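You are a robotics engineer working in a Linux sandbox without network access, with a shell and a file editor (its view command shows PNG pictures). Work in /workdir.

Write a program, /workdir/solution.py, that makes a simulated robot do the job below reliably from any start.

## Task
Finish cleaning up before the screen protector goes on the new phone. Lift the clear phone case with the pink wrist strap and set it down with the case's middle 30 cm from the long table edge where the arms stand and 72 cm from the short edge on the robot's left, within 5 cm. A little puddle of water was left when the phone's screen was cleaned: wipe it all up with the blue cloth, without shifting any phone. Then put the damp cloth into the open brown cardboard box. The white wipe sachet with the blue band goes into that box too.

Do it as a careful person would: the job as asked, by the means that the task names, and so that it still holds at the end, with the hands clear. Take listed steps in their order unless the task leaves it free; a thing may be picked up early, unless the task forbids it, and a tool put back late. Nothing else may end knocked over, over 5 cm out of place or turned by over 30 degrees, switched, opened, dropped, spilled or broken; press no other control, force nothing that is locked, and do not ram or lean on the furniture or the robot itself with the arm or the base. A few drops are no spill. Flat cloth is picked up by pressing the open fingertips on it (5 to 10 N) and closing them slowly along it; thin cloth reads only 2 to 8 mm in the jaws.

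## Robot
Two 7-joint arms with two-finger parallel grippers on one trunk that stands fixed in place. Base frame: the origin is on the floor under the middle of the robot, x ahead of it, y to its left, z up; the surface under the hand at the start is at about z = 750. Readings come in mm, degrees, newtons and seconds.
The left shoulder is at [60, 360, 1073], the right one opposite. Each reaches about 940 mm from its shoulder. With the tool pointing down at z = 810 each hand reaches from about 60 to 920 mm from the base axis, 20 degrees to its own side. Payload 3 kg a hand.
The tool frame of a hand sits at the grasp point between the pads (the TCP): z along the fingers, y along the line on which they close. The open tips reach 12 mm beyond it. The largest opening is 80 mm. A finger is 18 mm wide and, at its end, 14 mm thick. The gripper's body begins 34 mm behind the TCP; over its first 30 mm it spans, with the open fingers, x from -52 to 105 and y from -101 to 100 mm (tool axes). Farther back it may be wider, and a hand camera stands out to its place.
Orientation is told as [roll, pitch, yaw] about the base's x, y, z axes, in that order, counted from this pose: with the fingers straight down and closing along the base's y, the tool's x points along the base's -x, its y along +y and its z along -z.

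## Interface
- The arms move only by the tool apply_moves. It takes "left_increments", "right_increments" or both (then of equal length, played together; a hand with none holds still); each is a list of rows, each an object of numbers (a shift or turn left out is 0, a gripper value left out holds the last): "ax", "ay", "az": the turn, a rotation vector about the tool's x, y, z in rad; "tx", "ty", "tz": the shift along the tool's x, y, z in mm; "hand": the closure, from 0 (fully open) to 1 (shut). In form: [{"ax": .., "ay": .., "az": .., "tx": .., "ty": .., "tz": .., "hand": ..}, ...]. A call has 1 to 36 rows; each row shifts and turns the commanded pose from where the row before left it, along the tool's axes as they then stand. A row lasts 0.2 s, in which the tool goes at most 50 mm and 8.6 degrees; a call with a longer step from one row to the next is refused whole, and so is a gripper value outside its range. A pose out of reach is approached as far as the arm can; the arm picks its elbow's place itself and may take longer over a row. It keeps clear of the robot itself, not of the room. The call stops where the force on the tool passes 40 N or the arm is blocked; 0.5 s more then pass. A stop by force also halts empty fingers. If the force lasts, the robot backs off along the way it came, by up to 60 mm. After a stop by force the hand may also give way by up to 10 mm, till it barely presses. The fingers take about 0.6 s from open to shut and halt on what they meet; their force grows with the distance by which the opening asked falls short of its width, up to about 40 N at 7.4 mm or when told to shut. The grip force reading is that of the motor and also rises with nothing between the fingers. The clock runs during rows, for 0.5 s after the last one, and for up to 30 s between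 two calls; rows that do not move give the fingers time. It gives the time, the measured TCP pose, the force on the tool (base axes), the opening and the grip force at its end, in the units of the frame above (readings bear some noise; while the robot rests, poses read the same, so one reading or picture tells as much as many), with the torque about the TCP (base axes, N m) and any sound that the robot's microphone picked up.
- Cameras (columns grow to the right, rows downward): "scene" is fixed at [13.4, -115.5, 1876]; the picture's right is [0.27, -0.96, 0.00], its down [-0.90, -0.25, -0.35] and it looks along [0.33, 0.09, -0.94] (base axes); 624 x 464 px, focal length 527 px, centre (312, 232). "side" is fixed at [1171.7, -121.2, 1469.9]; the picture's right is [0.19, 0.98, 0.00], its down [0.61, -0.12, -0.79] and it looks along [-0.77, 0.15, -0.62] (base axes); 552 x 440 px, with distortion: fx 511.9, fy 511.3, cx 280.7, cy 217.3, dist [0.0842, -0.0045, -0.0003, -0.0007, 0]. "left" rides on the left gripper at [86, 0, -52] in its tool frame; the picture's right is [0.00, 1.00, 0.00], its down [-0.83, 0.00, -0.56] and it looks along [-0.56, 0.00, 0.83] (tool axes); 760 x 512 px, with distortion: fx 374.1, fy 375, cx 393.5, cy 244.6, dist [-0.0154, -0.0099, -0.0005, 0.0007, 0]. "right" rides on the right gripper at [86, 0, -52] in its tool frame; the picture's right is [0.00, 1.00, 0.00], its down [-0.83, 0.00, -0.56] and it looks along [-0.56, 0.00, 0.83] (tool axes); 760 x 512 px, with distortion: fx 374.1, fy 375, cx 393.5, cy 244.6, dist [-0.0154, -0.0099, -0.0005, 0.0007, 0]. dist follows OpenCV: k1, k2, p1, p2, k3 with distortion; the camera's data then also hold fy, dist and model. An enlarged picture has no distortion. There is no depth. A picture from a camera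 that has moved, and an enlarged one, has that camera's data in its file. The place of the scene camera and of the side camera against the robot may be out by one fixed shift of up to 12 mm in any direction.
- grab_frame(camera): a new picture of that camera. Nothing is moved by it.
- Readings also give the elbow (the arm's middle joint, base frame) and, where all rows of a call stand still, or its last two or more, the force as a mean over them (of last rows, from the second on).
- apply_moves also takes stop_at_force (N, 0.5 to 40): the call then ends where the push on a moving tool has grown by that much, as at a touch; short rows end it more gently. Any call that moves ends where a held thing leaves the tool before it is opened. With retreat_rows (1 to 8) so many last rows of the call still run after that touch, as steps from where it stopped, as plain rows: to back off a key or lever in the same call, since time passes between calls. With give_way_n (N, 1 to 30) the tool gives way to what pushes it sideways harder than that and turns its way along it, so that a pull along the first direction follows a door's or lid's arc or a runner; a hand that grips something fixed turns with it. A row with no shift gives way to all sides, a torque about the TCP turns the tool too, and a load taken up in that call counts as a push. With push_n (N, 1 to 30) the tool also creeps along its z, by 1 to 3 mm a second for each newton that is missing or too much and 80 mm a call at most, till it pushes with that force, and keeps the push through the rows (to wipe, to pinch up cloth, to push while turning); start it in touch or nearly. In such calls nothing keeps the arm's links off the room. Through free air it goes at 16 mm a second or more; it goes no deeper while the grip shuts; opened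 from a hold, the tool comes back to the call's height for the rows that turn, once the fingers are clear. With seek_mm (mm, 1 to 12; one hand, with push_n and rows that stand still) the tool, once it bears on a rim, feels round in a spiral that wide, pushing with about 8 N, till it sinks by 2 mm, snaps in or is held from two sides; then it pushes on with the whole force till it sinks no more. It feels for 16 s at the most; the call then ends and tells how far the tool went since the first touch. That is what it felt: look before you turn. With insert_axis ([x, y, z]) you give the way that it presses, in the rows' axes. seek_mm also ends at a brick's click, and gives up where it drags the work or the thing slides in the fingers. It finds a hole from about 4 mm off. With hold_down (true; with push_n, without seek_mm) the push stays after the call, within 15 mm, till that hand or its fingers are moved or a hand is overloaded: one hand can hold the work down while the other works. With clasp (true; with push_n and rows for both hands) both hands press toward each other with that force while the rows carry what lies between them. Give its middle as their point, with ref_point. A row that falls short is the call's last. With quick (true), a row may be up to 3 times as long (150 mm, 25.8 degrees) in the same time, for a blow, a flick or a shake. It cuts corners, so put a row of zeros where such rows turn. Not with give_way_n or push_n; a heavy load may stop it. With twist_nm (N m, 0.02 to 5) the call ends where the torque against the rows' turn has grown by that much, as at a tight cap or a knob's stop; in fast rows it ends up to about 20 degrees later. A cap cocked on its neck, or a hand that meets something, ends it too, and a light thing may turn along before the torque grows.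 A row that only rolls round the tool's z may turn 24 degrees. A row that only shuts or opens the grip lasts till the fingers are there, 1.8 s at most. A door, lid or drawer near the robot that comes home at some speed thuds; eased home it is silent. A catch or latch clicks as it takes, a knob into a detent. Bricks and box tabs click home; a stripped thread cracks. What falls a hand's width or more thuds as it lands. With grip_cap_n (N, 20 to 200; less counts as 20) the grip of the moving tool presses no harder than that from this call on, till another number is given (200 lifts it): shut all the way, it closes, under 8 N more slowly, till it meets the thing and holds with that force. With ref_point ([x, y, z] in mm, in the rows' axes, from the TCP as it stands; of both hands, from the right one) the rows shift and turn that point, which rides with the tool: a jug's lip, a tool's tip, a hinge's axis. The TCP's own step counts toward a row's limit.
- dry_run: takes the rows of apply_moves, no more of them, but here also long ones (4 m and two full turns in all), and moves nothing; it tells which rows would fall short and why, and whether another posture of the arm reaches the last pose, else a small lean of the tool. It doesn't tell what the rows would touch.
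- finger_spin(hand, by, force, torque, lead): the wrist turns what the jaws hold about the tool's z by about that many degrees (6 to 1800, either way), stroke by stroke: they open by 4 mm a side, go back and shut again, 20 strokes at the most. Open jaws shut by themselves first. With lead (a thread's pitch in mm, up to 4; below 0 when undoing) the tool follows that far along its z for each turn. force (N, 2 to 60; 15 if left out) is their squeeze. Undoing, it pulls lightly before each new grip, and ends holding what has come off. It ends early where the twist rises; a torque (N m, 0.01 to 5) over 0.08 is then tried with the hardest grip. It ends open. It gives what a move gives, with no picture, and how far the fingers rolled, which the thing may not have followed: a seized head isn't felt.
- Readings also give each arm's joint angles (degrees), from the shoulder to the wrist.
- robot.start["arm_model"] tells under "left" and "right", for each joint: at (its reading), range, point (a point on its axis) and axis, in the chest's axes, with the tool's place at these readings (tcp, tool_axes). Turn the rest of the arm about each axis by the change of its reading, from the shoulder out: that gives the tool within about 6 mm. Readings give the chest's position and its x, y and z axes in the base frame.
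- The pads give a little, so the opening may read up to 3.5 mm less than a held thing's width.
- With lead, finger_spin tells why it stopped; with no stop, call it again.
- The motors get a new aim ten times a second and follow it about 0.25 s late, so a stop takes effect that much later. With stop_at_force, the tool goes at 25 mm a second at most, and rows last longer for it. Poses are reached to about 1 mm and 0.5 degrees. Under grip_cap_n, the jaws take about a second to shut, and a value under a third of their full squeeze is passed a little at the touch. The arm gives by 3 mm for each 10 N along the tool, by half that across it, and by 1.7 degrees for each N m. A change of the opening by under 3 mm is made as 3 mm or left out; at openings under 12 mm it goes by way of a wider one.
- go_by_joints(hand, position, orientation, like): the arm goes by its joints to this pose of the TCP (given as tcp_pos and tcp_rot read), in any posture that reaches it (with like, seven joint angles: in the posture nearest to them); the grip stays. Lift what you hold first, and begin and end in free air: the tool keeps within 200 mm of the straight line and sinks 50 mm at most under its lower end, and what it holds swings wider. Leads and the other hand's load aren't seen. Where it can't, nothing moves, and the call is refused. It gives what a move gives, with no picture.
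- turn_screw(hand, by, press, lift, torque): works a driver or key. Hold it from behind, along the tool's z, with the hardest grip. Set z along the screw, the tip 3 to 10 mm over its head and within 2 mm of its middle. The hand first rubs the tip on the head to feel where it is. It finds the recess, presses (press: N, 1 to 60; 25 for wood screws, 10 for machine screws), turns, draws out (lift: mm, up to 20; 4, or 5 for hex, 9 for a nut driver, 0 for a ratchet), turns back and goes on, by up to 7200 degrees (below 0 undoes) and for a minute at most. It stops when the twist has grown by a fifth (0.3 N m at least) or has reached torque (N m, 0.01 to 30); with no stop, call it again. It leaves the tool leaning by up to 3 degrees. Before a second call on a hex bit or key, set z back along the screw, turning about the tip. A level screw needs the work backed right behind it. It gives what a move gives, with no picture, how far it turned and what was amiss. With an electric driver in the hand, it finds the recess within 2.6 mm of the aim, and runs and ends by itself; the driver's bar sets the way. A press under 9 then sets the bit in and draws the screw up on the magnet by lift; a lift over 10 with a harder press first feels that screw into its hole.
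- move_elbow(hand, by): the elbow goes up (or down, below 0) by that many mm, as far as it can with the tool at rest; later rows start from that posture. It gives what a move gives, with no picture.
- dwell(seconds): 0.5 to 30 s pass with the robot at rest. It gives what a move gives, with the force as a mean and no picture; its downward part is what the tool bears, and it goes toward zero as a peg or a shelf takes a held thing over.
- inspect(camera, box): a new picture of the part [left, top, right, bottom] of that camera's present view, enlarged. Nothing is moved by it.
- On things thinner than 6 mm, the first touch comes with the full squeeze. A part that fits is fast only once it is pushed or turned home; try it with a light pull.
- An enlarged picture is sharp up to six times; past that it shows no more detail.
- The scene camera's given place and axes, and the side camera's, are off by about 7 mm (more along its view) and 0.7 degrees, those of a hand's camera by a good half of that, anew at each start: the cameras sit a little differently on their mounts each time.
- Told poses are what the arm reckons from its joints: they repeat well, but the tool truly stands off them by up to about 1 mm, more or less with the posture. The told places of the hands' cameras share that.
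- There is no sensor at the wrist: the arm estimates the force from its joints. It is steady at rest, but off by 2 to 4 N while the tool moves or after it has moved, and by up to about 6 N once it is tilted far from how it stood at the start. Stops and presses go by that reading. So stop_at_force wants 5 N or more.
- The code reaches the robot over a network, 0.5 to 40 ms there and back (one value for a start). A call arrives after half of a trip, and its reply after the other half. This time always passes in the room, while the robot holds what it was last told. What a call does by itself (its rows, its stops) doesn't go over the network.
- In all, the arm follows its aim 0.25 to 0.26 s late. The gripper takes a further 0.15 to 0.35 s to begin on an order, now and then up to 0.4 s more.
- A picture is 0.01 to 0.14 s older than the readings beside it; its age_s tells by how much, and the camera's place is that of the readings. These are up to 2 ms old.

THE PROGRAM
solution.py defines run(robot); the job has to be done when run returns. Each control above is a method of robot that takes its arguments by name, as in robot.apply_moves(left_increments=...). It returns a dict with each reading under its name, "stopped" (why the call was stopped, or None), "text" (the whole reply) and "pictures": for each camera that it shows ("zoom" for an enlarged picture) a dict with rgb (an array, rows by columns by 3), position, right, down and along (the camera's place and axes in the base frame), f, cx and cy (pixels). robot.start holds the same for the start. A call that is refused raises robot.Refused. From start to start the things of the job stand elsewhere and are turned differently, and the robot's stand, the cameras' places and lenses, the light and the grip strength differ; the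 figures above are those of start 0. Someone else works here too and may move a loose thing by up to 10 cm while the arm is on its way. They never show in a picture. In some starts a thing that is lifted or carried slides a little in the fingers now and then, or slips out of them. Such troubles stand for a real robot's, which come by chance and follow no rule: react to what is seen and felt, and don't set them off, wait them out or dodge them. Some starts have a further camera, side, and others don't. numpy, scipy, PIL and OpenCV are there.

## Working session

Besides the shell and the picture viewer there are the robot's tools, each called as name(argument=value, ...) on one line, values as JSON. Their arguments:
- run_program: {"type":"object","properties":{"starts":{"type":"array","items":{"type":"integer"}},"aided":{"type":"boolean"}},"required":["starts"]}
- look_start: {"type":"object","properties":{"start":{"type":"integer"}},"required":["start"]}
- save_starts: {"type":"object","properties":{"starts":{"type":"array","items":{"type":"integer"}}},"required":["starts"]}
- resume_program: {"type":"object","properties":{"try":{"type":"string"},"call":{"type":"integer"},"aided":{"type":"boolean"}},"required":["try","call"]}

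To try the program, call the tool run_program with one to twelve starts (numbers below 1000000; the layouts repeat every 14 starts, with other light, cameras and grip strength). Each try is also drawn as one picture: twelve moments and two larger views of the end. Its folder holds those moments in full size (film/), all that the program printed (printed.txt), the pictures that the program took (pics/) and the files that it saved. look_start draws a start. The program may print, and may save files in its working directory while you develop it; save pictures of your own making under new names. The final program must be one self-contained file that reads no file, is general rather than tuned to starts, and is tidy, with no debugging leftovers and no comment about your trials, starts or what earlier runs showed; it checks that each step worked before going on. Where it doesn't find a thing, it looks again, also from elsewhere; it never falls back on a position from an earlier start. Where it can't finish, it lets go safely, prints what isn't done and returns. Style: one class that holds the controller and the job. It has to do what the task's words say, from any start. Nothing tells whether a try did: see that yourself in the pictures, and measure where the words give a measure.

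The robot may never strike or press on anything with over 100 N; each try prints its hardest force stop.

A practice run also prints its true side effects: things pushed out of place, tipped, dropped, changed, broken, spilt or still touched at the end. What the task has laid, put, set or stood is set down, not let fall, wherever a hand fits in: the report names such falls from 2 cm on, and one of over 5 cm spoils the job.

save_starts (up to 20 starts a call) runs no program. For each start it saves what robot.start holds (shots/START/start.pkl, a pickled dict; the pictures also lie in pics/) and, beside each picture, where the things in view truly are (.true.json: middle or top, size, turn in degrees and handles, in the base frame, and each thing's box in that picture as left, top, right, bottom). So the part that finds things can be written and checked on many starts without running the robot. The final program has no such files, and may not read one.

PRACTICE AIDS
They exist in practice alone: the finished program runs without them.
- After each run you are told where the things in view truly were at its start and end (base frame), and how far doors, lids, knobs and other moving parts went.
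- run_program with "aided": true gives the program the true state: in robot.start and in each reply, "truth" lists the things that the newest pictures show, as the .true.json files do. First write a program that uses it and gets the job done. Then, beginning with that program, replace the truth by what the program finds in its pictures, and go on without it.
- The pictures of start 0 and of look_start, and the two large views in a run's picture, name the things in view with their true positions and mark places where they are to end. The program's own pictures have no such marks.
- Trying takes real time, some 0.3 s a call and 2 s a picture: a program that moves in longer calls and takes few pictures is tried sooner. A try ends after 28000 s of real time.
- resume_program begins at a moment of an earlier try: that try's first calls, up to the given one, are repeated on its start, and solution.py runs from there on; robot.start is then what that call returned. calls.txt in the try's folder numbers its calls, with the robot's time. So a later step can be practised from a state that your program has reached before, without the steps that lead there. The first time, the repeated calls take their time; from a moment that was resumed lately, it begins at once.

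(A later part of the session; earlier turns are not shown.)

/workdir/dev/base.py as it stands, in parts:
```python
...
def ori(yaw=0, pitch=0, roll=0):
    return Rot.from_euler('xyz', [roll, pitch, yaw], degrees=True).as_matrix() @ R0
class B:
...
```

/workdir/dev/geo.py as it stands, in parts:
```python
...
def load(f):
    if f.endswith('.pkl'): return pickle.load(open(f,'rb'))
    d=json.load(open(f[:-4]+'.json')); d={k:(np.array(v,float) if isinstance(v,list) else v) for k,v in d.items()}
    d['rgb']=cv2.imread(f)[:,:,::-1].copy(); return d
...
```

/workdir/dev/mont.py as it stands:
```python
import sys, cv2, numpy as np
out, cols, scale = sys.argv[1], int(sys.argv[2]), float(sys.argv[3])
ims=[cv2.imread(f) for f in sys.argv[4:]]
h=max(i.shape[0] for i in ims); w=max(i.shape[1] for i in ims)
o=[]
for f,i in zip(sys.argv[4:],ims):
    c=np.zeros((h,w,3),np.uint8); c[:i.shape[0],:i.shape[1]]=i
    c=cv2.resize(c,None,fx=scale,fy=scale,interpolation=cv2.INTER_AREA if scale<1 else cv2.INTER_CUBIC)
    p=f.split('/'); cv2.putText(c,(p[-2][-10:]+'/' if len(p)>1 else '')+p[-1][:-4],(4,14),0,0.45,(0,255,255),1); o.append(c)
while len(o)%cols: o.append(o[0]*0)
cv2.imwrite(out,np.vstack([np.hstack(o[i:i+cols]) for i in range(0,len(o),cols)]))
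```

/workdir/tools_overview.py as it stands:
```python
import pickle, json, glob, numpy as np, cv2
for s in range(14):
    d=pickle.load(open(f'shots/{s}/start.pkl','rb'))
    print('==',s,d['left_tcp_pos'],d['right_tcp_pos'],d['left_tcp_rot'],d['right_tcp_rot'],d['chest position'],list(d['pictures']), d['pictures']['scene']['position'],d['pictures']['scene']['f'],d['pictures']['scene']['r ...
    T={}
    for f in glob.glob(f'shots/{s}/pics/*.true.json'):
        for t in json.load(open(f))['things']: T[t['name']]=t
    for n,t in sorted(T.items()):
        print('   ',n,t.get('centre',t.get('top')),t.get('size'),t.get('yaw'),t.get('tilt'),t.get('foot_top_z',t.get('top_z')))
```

```bash
cd /workdir; cat dev/e3.py dev/e4.py dev/e6.py dev/e7.py
```

```text
def run(robot):
    b = B(robot); L = 'left'; Rr = 'right'
    def look(name):
        b.rel(L, [0, 0, 100], step=25)
        b.go(L, [400, 255, 900], ori(0)); b.pic(L, name); b.tr('new phone', 'microfibre cloth')
    b.go(L, [365, 150, 900], ori(0))
    b.go(L, [365, 150, 779], ori(0), step=15); b.pic(L, 'w0')
    b.go(L, [415, 150, 779], ori(0), step=6); b.pic(L, 'w1')
    look('w2')
    b.go(L, [365, 150, 900], ori(0))
    b.go(L, [365, 150, 779], ori(0), step=15)
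    b.touch(L, 10); b.tr('new phone')
    p, R = b.pose(L)
    b.go(L, [415, 150, p[2]], ori(0), step=6, push_n=3); b.pic(L, 'w3'); b.tr('new phone')
    look('w4')
    b.go(L, [400, 255, 1000], ori(0))
    b.go(L, [573, -9, 1000], ori(0))
    b.go(L, [573, -9, 860], ori(0), step=15); b.pic(L, 'w5'); b.tr('microfibre cloth')
    b.grip(L, 80); b.do(L, [dict()] * 5)
    b.go(L, [573, -9, 1050], ori(0)); b.pic(L, 'w6'); b.tr('microfibre cloth')
def run(robot):
    b = B(robot); L = 'left'; Rr = 'right'
    b.go(L, [450, 400, 1100], ori(0))
    for k in range(3):
        for z in (900, 800, 790, 785):
            c = np.array(b.truth['wet wipe sachet']['centre']); yaw = b.truth['wet wipe sachet']['yaw'] + 90
            b.go(Rr, [c[0], c[1], z], ori(yaw), hand=1 - 75 / 80)
        b.go(Rr, [c[0], c[1], 767], ori(yaw), step=20)
        b.touch(Rr, 12)
        b.do(Rr, [dict()] * 3, push_n=3); b.show(Rr)
        b.grip(Rr, 0, 1, grip_cap_n=20); b.tr('wet wipe sachet')
        b.rel(Rr, [0, 0, 200], step=15);  b.tr('wet wipe sachet')
        if b.last['right_opening'] > 45: break
    b.go(Rr, [573, -9, 960], ori(0), step=20)
    b.go(Rr, [573, -9, 857], ori(0), step=15); b.tr('wet wipe sachet')
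    b.grip(Rr, 70); b.do(Rr, [dict()] * 3); print(b.last['text'][-300:])
    b.go(Rr, [573, -9, 1050], ori(0)); b.pic(Rr, 's4'); b.tr('wet wipe sachet')
def run(robot):
    b = B(robot); h = 'right'; S = 'wet wipe sachet'
    def where():
        t = b.truth[S]; p, R = b.pose(h)
        return 'rel %s tilt %s open %s gf %s' % (np.round(R.T @ (np.array(t['centre']) - p), 1), t['tilt'], b.last[h + '_opening'], b.last[h + '_grip_force'])
    def st(): return '%s %s F%s %s' % (b.last[h + '_tcp_pos'][2], b.last[h + '_tcp_rot'][:2], b.last[h + '_contact_force'][2], (b.last['stopped'] or '').replace('the force on the tool changed by as much as was asked; the commanded pose now lies on the row', '')[30:60])
    seat = b.truth[S]['centre'][1] < -300
    for k in range(7):
        axis = 90 * (k % 2 == 0)
        W = 55 if axis == 90 else 50
        for z in ((785, 775, 768, 765) if k == 0 else (768, 765)):
            c = np.array(b.truth[S]['centre']); yaw = (b.truth[S]['yaw'] + axis + 100) % 180 - 100
            b.go(h, np.array([c[0], c[1], z]), ori(yaw), hand=1 - (W + 12) / 80, show=False)
        p, R = b.pose(h); b.go(h, p - [0, 0, 8], R, step=0.5, stop_at_force=5, show=False); print('==', k, axis, st())
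        if seat:
            b.do(h, [dict(hand=1.0), {}], grip_cap_n=20); print('  g', st(), where())
            b.do(h, [dict(tz=-5)] * 3 + [dict(ay=np.radians(5))] * 5, ref_point=[0, 0, 12]); print('  a', st(), where())
            p, R = b.pose(h); b.go(h, p - [0, 0, 10], R, step=2, show=False); print('  s', st(), where())
            b.go(h, p + [0, 0, 10], ori(yaw), step=10, show=False); print('  u', st(), where())
        else:
            for under in (0.2, 0.4, 0.6):
                b.do(h, [dict(hand=1 - (W + 4) / 80), {}, {}, dict(hand=1 - (W - under) / 80), {}, {}, {}]); print('  g', under, st(), where())
                if b.last[h + '_grip_force'] > 1: break
        r = b.do(h, [dict(tz=-5)] * 2 + [dict(tz=-30)] + [dict(tz=-20), dict(tz=20)] * 14); print('  ', where(), (r['stopped'] or '')[:60])
        r = b.go(h, [320, -350, 767], step=30, show=False)
        b.do(h, [dict(hand=1 - (W + 20) / 80)])
def run(robot):
    b = B(robot); h = 'right'; S = 'wet wipe sachet'
    c = np.array(b.truth[S]['centre'])
    b.go(h, [c[0], c[1], 790], ori(0, -20), hand=1)
    c = np.array(b.truth[S]['centre'])
    b.go(h, [c[0] - 15, c[1], 772], ori(0, -20))
    b.touch(h, 14, step=0.5); b.tr(S)
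    p, R = b.pose(h)
    b.go(h, p + [-40, 0, 0], R, step=5, push_n=3); b.tr(S)
    b.rel(h, [0, 0, 30])
    W = 55
    for z in (790, 768, 765):
        c = np.array(b.truth[S]['centre']); yaw = (b.truth[S]['yaw'] + 90 + 80) % 180 - 80
        b.go(h, [c[0] - 14, c[1], z], ori(yaw), hand=1 - (W + 12) / 80)
    b.touch(h, 8, step=0.5)
    b.do(h, [dict(hand=1.0), {}, {}], grip_cap_n=20); b.show(h)
    b.rel(h, [0, 0, 190], step=20); b.tr(S)
    b.go(h, [536, -150, 950], ori(5), step=25)
    b.go(h, [536, -150, 856], ori(5), step=15); b.tr(S)
    b.grip(h, 66); b.do(h, [dict()] * 3); print(b.last['text'][-200:])
    b.rel(h, [0, 0, 100]); b.tr(S)
    b.view(h, [536, -150, 750], 400); b.pic(h, 'in')
```

```bash
cd /workdir; python3 dev/mont.py view/a.png 2 0.9 runs/002_start0/left_top.png runs/002_start0/right_top.png runs/002_start0/case_top.png runs/002_start0/phone_top.png runs/002_start0/box_top.png runs/002_start0/sachet_top.png; python3 tools_overview.py | grep '==' | cut -c1-260
```

```text
== 0 [524.9, 266.5, 1154.3] [621.4, -216.2, 1124.5] [0.0, 0.0, 0.0] [0.0, 0.0, 0.0] [-0.0, 0.1, 1073.2] ['scene', 'right', 'left', 'side'] [  13.4 -115.5 1876. ] 527.0 (464, 624, 3) 374.1 (512, 760, 3)
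== 1 [634.1, 213.2, 1191.4] [571.0, -229.4, 1128.1] [0.0, 0.0, 0.0] [0.0, 0.0, 0.0] [0.1, -0.3, 1073.0] ['scene', 'right', 'left', 'side'] [ 283.  -125.6 1951.2] 428.9 (464, 624, 3) 374.1 (512, 760, 3)
== 2 [575.8, 150.7, 1176.7] [604.1, -298.2, 1184.9] [0.0, 0.0, 0.0] [0.0, 0.0, 0.0] [0.1, -0.0, 1073.1] ['scene', 'right', 'left', 'side'] [  67.9  -56.1 1882.5] 637.4 (464, 624, 3) 374.1 (512, 760, 3)
== 3 [490.7, 296.4, 1152.3] [553.5, -160.4, 1199.9] [0.0, 0.0, 0.0] [0.0, 0.0, 0.0] [-0.2, -0.0, 1072.9] ['scene', 'right', 'left', 'side'] [ 746.1  -11.4 1883.8] 572.6 (464, 624, 3) 374.1 (512, 760, 3)
== 4 [479.6, 225.8, 1163.1] [515.1, -204.6, 1185.6] [0.0, 0.0, 0.0] [0.0, 0.0, -0.1] [0.1, 0.1, 1073.0] ['scene', 'right', 'left', 'side'] [ 665.2 -217.1 2234.8] 637.4 (464, 624, 3) 374.1 (512, 760, 3)
== 5 [477.4, 283.3, 1103.4] [566.8, -210.7, 1129.1] [0.0, 0.0, 0.0] [0.0, 0.0, -0.1] [-0.1, 0.2, 1073.0] ['scene', 'right', 'left', 'side'] [ 364.5 -322.8 2229.5] 637.4 (464, 624, 3) 374.1 (512, 760, 3)
== 6 [547.0, 299.4, 1177.8] [535.6, -208.1, 1134.2] [0.0, 0.0, 0.0] [0.0, 0.0, 0.0] [-0.1, -0.1, 1072.8] ['scene', 'right', 'left', 'side'] [ 688.5  150.5 1870. ] 514.3 (464, 624, 3) 374.1 (512, 760, 3)
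== 7 [516.4, 208.4, 1106.7] [649.8, -208.9, 1183.9] [-0.1, 0.0, 0.1] [0.0, -0.1, 0.0] [0.0, 0.2, 1073.0] ['scene', 'right', 'left', 'side'] [ 279.6  283.1 1876. ] 499.9 (464, 624, 3) 374.1 (512, 760, 3)
== 8 [516.7, 190.2, 1116.8] [520.6, -261.0, 1166.9] [0.0, 0.0, 0.0] [0.0, -0.1, 0.0] [0.1, -0.1, 1073.1] ['scene', 'right', 'left', 'side'] [ 624.4  -40.  1906.3] 550.0 (464, 624, 3) 374.1 (512, 760, 3)
== 9 [519.7, 263.8, 1165.0] [598.6, -304.9, 1105.5] [0.0, 0.0, 0.0] [0.0, 0.0, 0.0] [0.0, -0.0, 1073.1] ['scene', 'right', 'left', 'side'] [  49.7 -118.3 1847.7] 637.4 (464, 624, 3) 374.1 (512, 760, 3)
== 10 [495.0, 275.6, 1127.3] [664.3, -171.7, 1143.7] [0.0, 0.0, 0.0] [0.0, -0.1, 0.1] [-0.2, -0.0, 1073.0] ['scene', 'right', 'left', 'side'] [ 149.6  -73.2 1936.6] 565.3 (464, 624, 3) 374.1 (512, 760, 3)
== 11 [575.4, 182.8, 1155.5] [590.3, -287.1, 1174.4] [0.0, 0.0, 0.0] [0.0, 0.0, 0.0] [0.2, -0.1, 1072.8] ['scene', 'right', 'left', 'side'] [ 734.8   21.8 1873.4] 616.5 (464, 624, 3) 374.1 (512, 760, 3)
== 12 [614.9, 217.9, 1136.8] [526.3, -271.8, 1121.6] [0.0, 0.0, 0.0] [0.1, -0.1, -0.1] [0.1, 0.2, 1073.0] ['scene', 'right', 'left', 'side'] [ 926.6   78.1 2176.1] 637.4 (464, 624, 3) 374.1 (512, 760, 3)
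== 13 [488.3, 329.9, 1192.2] [611.8, -126.7, 1155.3] [0.0, -0.1, 0.0] [0.0, 0.1, -0.3] [0.0, -0.1, 1072.9] ['scene', 'right', 'left', 'side'] [  99.6    5.  1885.8] 573.7 (464, 624, 3) 374.1 (512, 760, 3)
```

View /workdir/view/a.png

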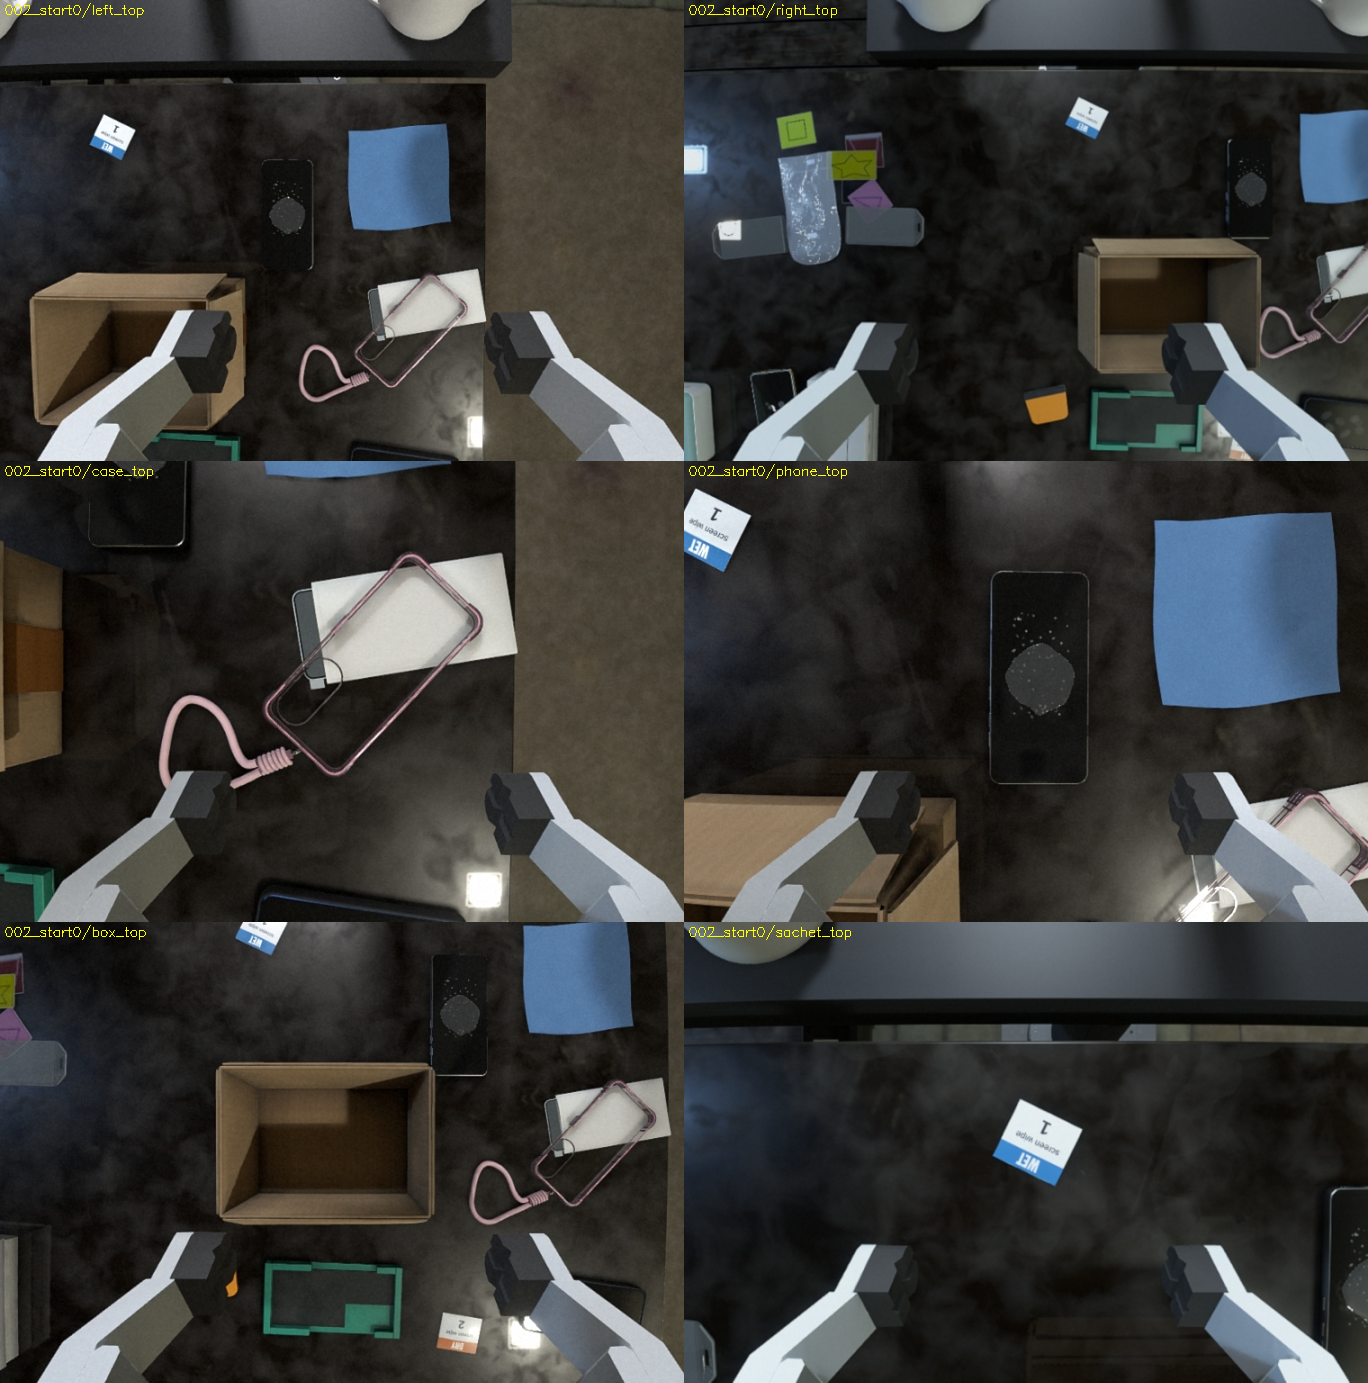

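```bash
cd /workdir; ls runs/002_start0/pics | head -30; ls runs/014_start6/pics | head; cat runs/002_start0/pics/$(ls runs/002_start0/pics | grep json | sed -n 8p) | head -c 900; echo; cat runs/004_start0/printed.txt | tail -30 | cut -c1-300; python3 -c "
import pickle
d=pickle.load(open('shots/0/start.pkl','rb')); print(d['arm_model'])"
```

```text
000_left.json
000_left.png
000_right.json
000_right.png
000_scene.json
000_scene.png
000_side.json
000_side.png
003_left.json
003_left.png
005_left.json
005_left.png
006_zoom.json
006_zoom.png
010_left.json
010_left.png
011_zoom.json
011_zoom.png
013_left.json
013_left.png
016_left.json
016_left.png
020_right.json
020_right.png
022_right.json
022_right.png
000_left.json
000_left.png
000_right.json
000_right.png
000_scene.json
000_scene.png
000_side.json
000_side.png
{"position": [399.8, 149.5, 1015.4], "right": [-0.0033, 1.0, 0.0062], "down": [1.0, 0.0033, -0.0009], "along": [-0.0009, 0.0062, -1.0], "f": 374.1, "cx": 393.5, "cy": 244.6, "fy": 375.0, "dist": [-0.0154, -0.0099, -0.0005, 0.0007, 0], "model": "radial", "age_s": 0.031}
go [365 150 900] -> 58.1 [365.0, 149.9, 899.6] [0.2, 0.0, -0.2] F [-1.0, -0.1, 0.3] open 2.2 39.7 
go [365 150 779] -> 60.4 [365.6, 149.8, 779.3] [-0.2, -0.1, -0.1] F [0.0, -0.2, 1.6] open 2.2 39.9 
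go [415 150 779] -> 62.8 [414.9, 150.1, 779.3] [-0.2, 0.0, -0.2] F [0.2, -0.2, 1.9] open 2.2 40.0 
go [414.9 150.1 879.3] -> 64.1 [414.3, 149.8, 879.3] [-0.2, 0.0, -0.1] F [-0.2, -1.4, 0.1] open 2.2 40.2 
go [400 255 900] -> 65.4 [399.6, 255.0, 900.4] [0.3, 0.0, 0.3] F [-0.6, -0.6, 0.7] open 2.2 40.1 
   truth new phone {'centre': [400.0, 150.0, 755.0], 'yaw': -90.0, 'tilt': 1, 'foot_top_z': [749.0, 761.0]}
   truth microfibre cloth {'centre': [401.0, 253.0, 880.0], 'top_z': 906.0, 'own_corners': [[325.0, 267.0, 855.0], [357.0, 214.0, 848.0], [470.0, 228.0, 859.0], [450.0, 271.0, 845.0]]}
go [365 150 900] -> 67.3 [366.5, 149.6, 900.3] [0.2, 0.1, -0.1] F [-0.4, -0.1, 0.7] open 2.2 39.4 
go [365 150 779] -> 70.4 [364.6, 149.8, 778.7] [-0.3, -0.1, -0.1] F [-0.3, -0.8, 2.2] open 2.2 40.2 
go [364.6 149.8 768.7] -> 72.4 [364.4, 149.1, 774.5] [-0.3, -0.1, -0.1] F [-0.5, -1.4, 2.5] open 2.2 40.1 stopped in row 8 (left hand): the force on the tool changed by as much as was asked; the commanded pose now lies on the row's line, as far along as the tool got
   truth new phone {'centre': [400.0, 150.0, 755.0], 'yaw': -90.0, 'tilt': 1, 'foot_top_z': [749.0, 761.0]}
go [415.  150.  774.5] -> 74.7 [414.9, 150.2, 774.6] [-0.2, 0.0, -0.1] F [-2.0, -1.1, 3.4] open 2.2 40.0 
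   truth new phone {'centre': [400.0, 150.0, 755.0], 'yaw': -90.0, 'tilt': 1, 'foot_top_z': [749.0, 761.0]}
go [414.9 150.2 874.6] -> 76.1 [414.0, 150.0, 873.6] [-0.3, -0.1, -0.1] F [0.1, -0.8, 0.1] open 2.2 40.0 
go [400 255 900] -> 77.2 [399.9, 254.2, 901.1] [0.0, 0.0, 0.3] F [-1.2, -0.8, 0.7] open 2.2 40.2 
   truth new phone {'centre': [400.0, 150.0, 755.0], 'yaw': -90.0, 'tilt': 1, 'foot_top_z': [749.0, 761.0]}
   truth microfibre cloth {'centre': [401.0, 252.0, 881.0], 'top_z': 907.0, 'own_corners': [[327.0, 268.0, 855.0], [361.0, 211.0, 852.0], [473.0, 237.0, 861.0], [447.0, 275.0, 849.0]]}
go [ 400  255 1000] -> 78.3 [399.8, 255.4, 1000.0] [0.4, 0.3, -0.2] F [-0.1, -0.6, -0.5] open 2.2 40.1 
go [ 573   -9 1000] -> 80.4 [573.5, -9.4, 1000.8] [-0.1, -0.1, 0.0] F [0.4, -1.1, 0.3] open 2.2 40.0 
go [573  -9 860] -> 83.0 [573.2, -9.0, 860.2] [-0.1, -0.1, 0.0] F [-1.6, -1.0, 0.0] open 2.2 40.2 
   truth microfibre cloth {'centre': [574.0, -12.0, 842.0], 'top_z': 873.0, 'own_corners': [[501.0, 12.0, 815.0], [528.0, -47.0, 808.0], [640.0, -24.0, 844.0], [627.0, -5.0, 806.0]]}
grip 80 -> 84.3 [573.3, -8.8, 860.2] [-0.1, -0.2, 0.0] F [-1.5, -0.8, -0.1] open 80.0 0.1 
go [ 573   -9 1050] -> 87.5 [573.2, -9.4, 1050.2] [0.2, 0.2, 0.1] F [-0.6, -1.0, 1.1] open 80.0 0.1 
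   truth microfibre cloth {'centre': [576.0, -11.0, 768.0], 'top_z': 798.0, 'own_corners': [[506.0, 38.0, 757.0], [521.0, -40.0, 758.0], [640.0, -32.0, 781.0], [624.0, -14.0, 758.0]]}
{'left': {'at': [6.29, -15.5, 4.55, 123.17, 1.27, 72.28, 10.3], 'range': [[-164.0, 164.0], [-99.0, 99.0], [-164.0, 164.0], [6.0, 174.0], [-164.0, 164.0], [-33.0, 179.0], [-209.0, 119.0]], 'point': [[60.0, 360.0, 0.0], [60.0, 360.0, 0.0], [-23.9, 369.3, 304.5], [54.1, 354.1, 326.5], [438.4, 282.4, 288.2], [438.4, 282.4, 288.2], [525.0, 266.7, 181.2]], 'axis': [[0.0, 0.0, -1.0], [0.1096, 0.994, 0.0], [0.2656, -0.0293, -0.9636], [0.1853, 0.9825, 0.0212], [-0.9373, 0.1702, 0.3042], [0.1787, 0.9839, 0.0001], [-0.0001, -0.0001, 1.0]], 'slides': [False, False, False, False, False, False, False], 'tcp': [525.0, 266.7, 81.2], 'tool_axes': [[-1.0, -0.0002, -0.0001], [-0.0002, 1.0, 0.0001], [0.0001, 0.0001, -1.0]]}, 'right': {'at': [9.77, 3.64, 4.75, 106.05, -0.34, 70.34, 14.65], 'range': [[-164.0, 164.0], [-99.0, 99.0], [-164.0, 164.0], [6.0, 174.0], [-164.0, 164.0], [-33.0, 179.0], [-209.0, 119.0]], 'point': [[60.0, -360.0, 0.0], [60.0, -360.0, 0.0], [79.8, -356.6, 315.4], [159.5, -336.0, 310.1], [536.3, -238.2, 258.6], [536.3, -238.2, 258.6], [621.5, -216.0, 151.5]], 'axis': [[0.0, 0.0, 1.0], [-0.1696, 0.9855, 0.0], [0.0625, 0.0108, 0.998], [-0.2504, 0.9681, 0.0052], [0.9112, 0.2375, -0.3366], [-0.2524, 0.9676, -0.0003], [0.0, -0.0004, -1.0]], 'slides': [False, False, False, False, False, False, False], 'tcp': [621.5, -216.1, 51.5], 'tool_axes': [[-1.0, 0.0005, 0.0], [0.0005, 1.0, -0.0004], [0.0, -0.0004, -1.0]]}}
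```

```bash
cd /workdir; python3 dev/mont.py view/a.png 4 0.45 shots/{0,1,2,3,4,5,6,7,8,9,10,11,12,13}/pics/000_left.png shots/{0,1,2,3,4,5}/pics/000_right.png;  python3 dev/mont.py view/b.png 3 0.6 runs/004_start0/w{0,1,2,4,5,6}.png runs/003_start0/{c0,c1,c2}.png
```

```text
(no output)
```

View /workdir/view/b.png

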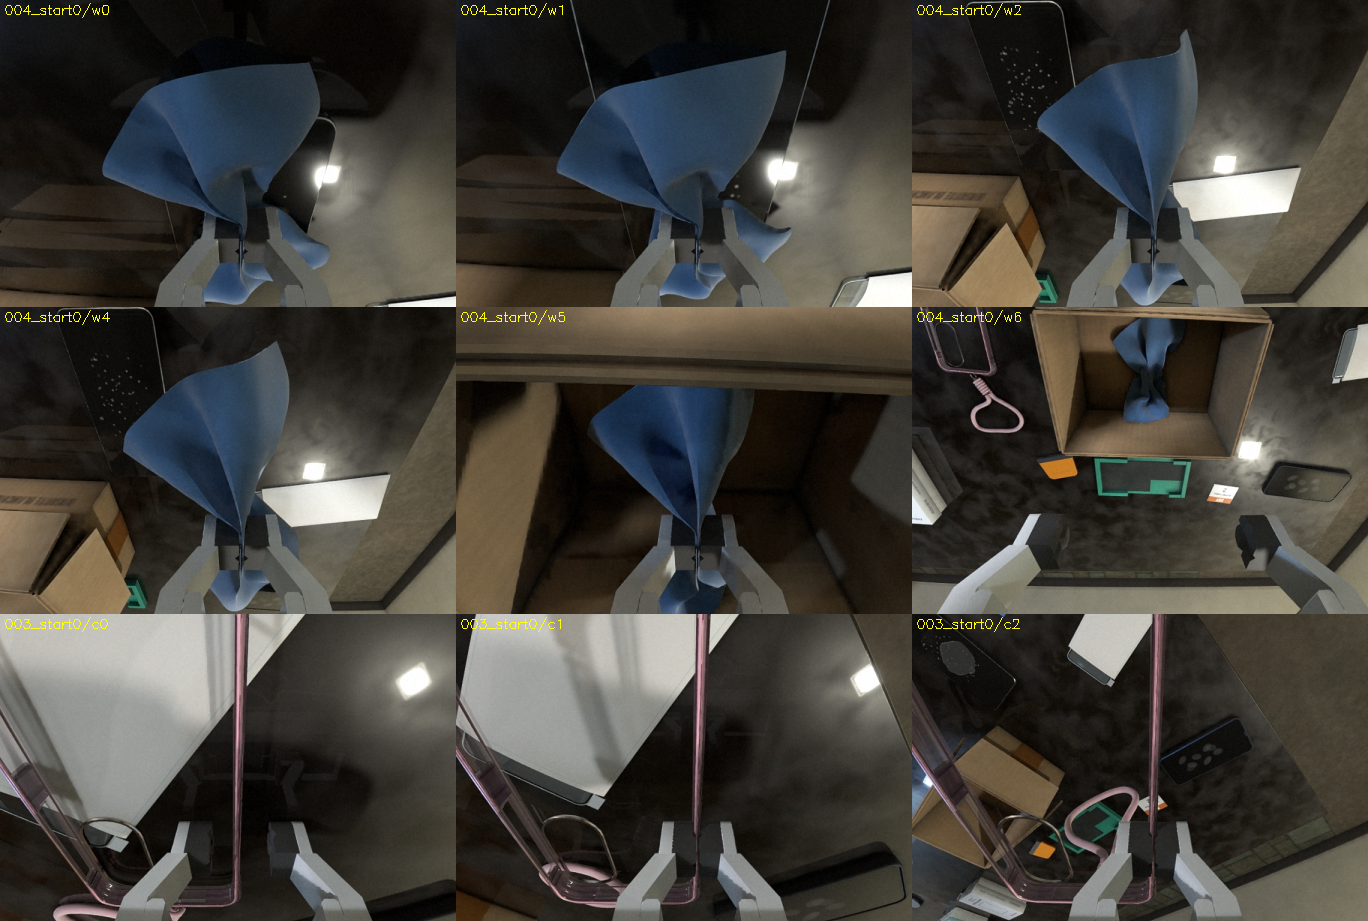

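```bash
cd /workdir; cat > dev/e8.py <<'EOF'
import json
def run(robot):
    b = B(robot); L = 'left'; Rr = 'right'; T = {}
    def pic(cam, name, box=None):
        p = b.pic(cam, name, box); T[name] = dict(b.truth); return p
    def view(h, target, dist, yaw=0, tilt=0):
        R = ori(yaw, 34 - tilt); along = R @ np.array([-0.56, 0, 0.83])
        r = b.go(h, np.array(target, float) - along * dist - R @ np.array([86., 0, -52]), R, show=False)
        if r['stopped']: print(target, r['stopped'])
    def go(h, p, R, **k):
        r = b.go(h, p, R, show=False, **k)
        if r['stopped']: print(p, r['stopped'])
    view(L, [380, 250, 750], 520); view(Rr, [380, -250, 750], 520); pic(L, 'L1'); pic(Rr, 'R1')
    view(L, [620, 200, 750], 560, 0, 12); view(Rr, [620, -250, 750], 560, 0, 12); pic(L, 'L2'); pic(Rr, 'R2')
    go(Rr, [330, -650, 1150], ori(-30))
    bx = np.array(b.truth['open cardboard box']['centre'])
    view(L, [bx[0], bx[1], 750], 450); pic(L, 'box')
    c = np.array(b.truth['clear phone case']['centre']); n = np.array([.682, .731, 0]); l = np.array([.731, -.682, 0])
    view(L, c + [20, 0, 0], 300); pic(L, 'case')
    g = c + 41 * n + 25 * l
    go(L, [g[0], g[1], 830], ori(-43), hand=1 - 30 / 80); pic(L, 'case_h')
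    go(L, [g[0], g[1], 980], ori(0), hand=0)
    c = np.array(b.truth['new phone']['centre'])
    view(L, c, 280); pic(L, 'phone'); pic(L, 'phone_z', [300, 110, 490, 380])
    c = np.array(b.truth['microfibre cloth']['centre'])
    go(L, [c[0], c[1], 950], ori(0)); go(L, [c[0], c[1], 850], ori(0)); pic(L, 'cloth_h')
    go(L, [450, 400, 1100], ori(0))
    c = np.array(b.truth['wet wipe sachet']['centre'])
    go(Rr, [c[0], c[1], 1100], ori(0))
    view(Rr, c, 280); pic(Rr, 'sachet')
    c = np.array(b.truth['wet wipe sachet']['centre'])
    go(Rr, [c[0], c[1], 920], ori(0)); pic(Rr, 'sachet_h0')
    for z in (830, 785):
        c = np.array(b.truth['wet wipe sachet']['centre'])
        if bx[0] - c[0] > 190:
            go(Rr, [c[0], c[1], z], ori(0)); pic(Rr, 'sachet_h%d' % z)
    go(Rr, [c[0], c[1], 950], ori(0))
    json.dump(T, open('truth.json', 'w'))
EOF
cat dev/base.py dev/e8.py > solution.py
```

```text
(no output)
```

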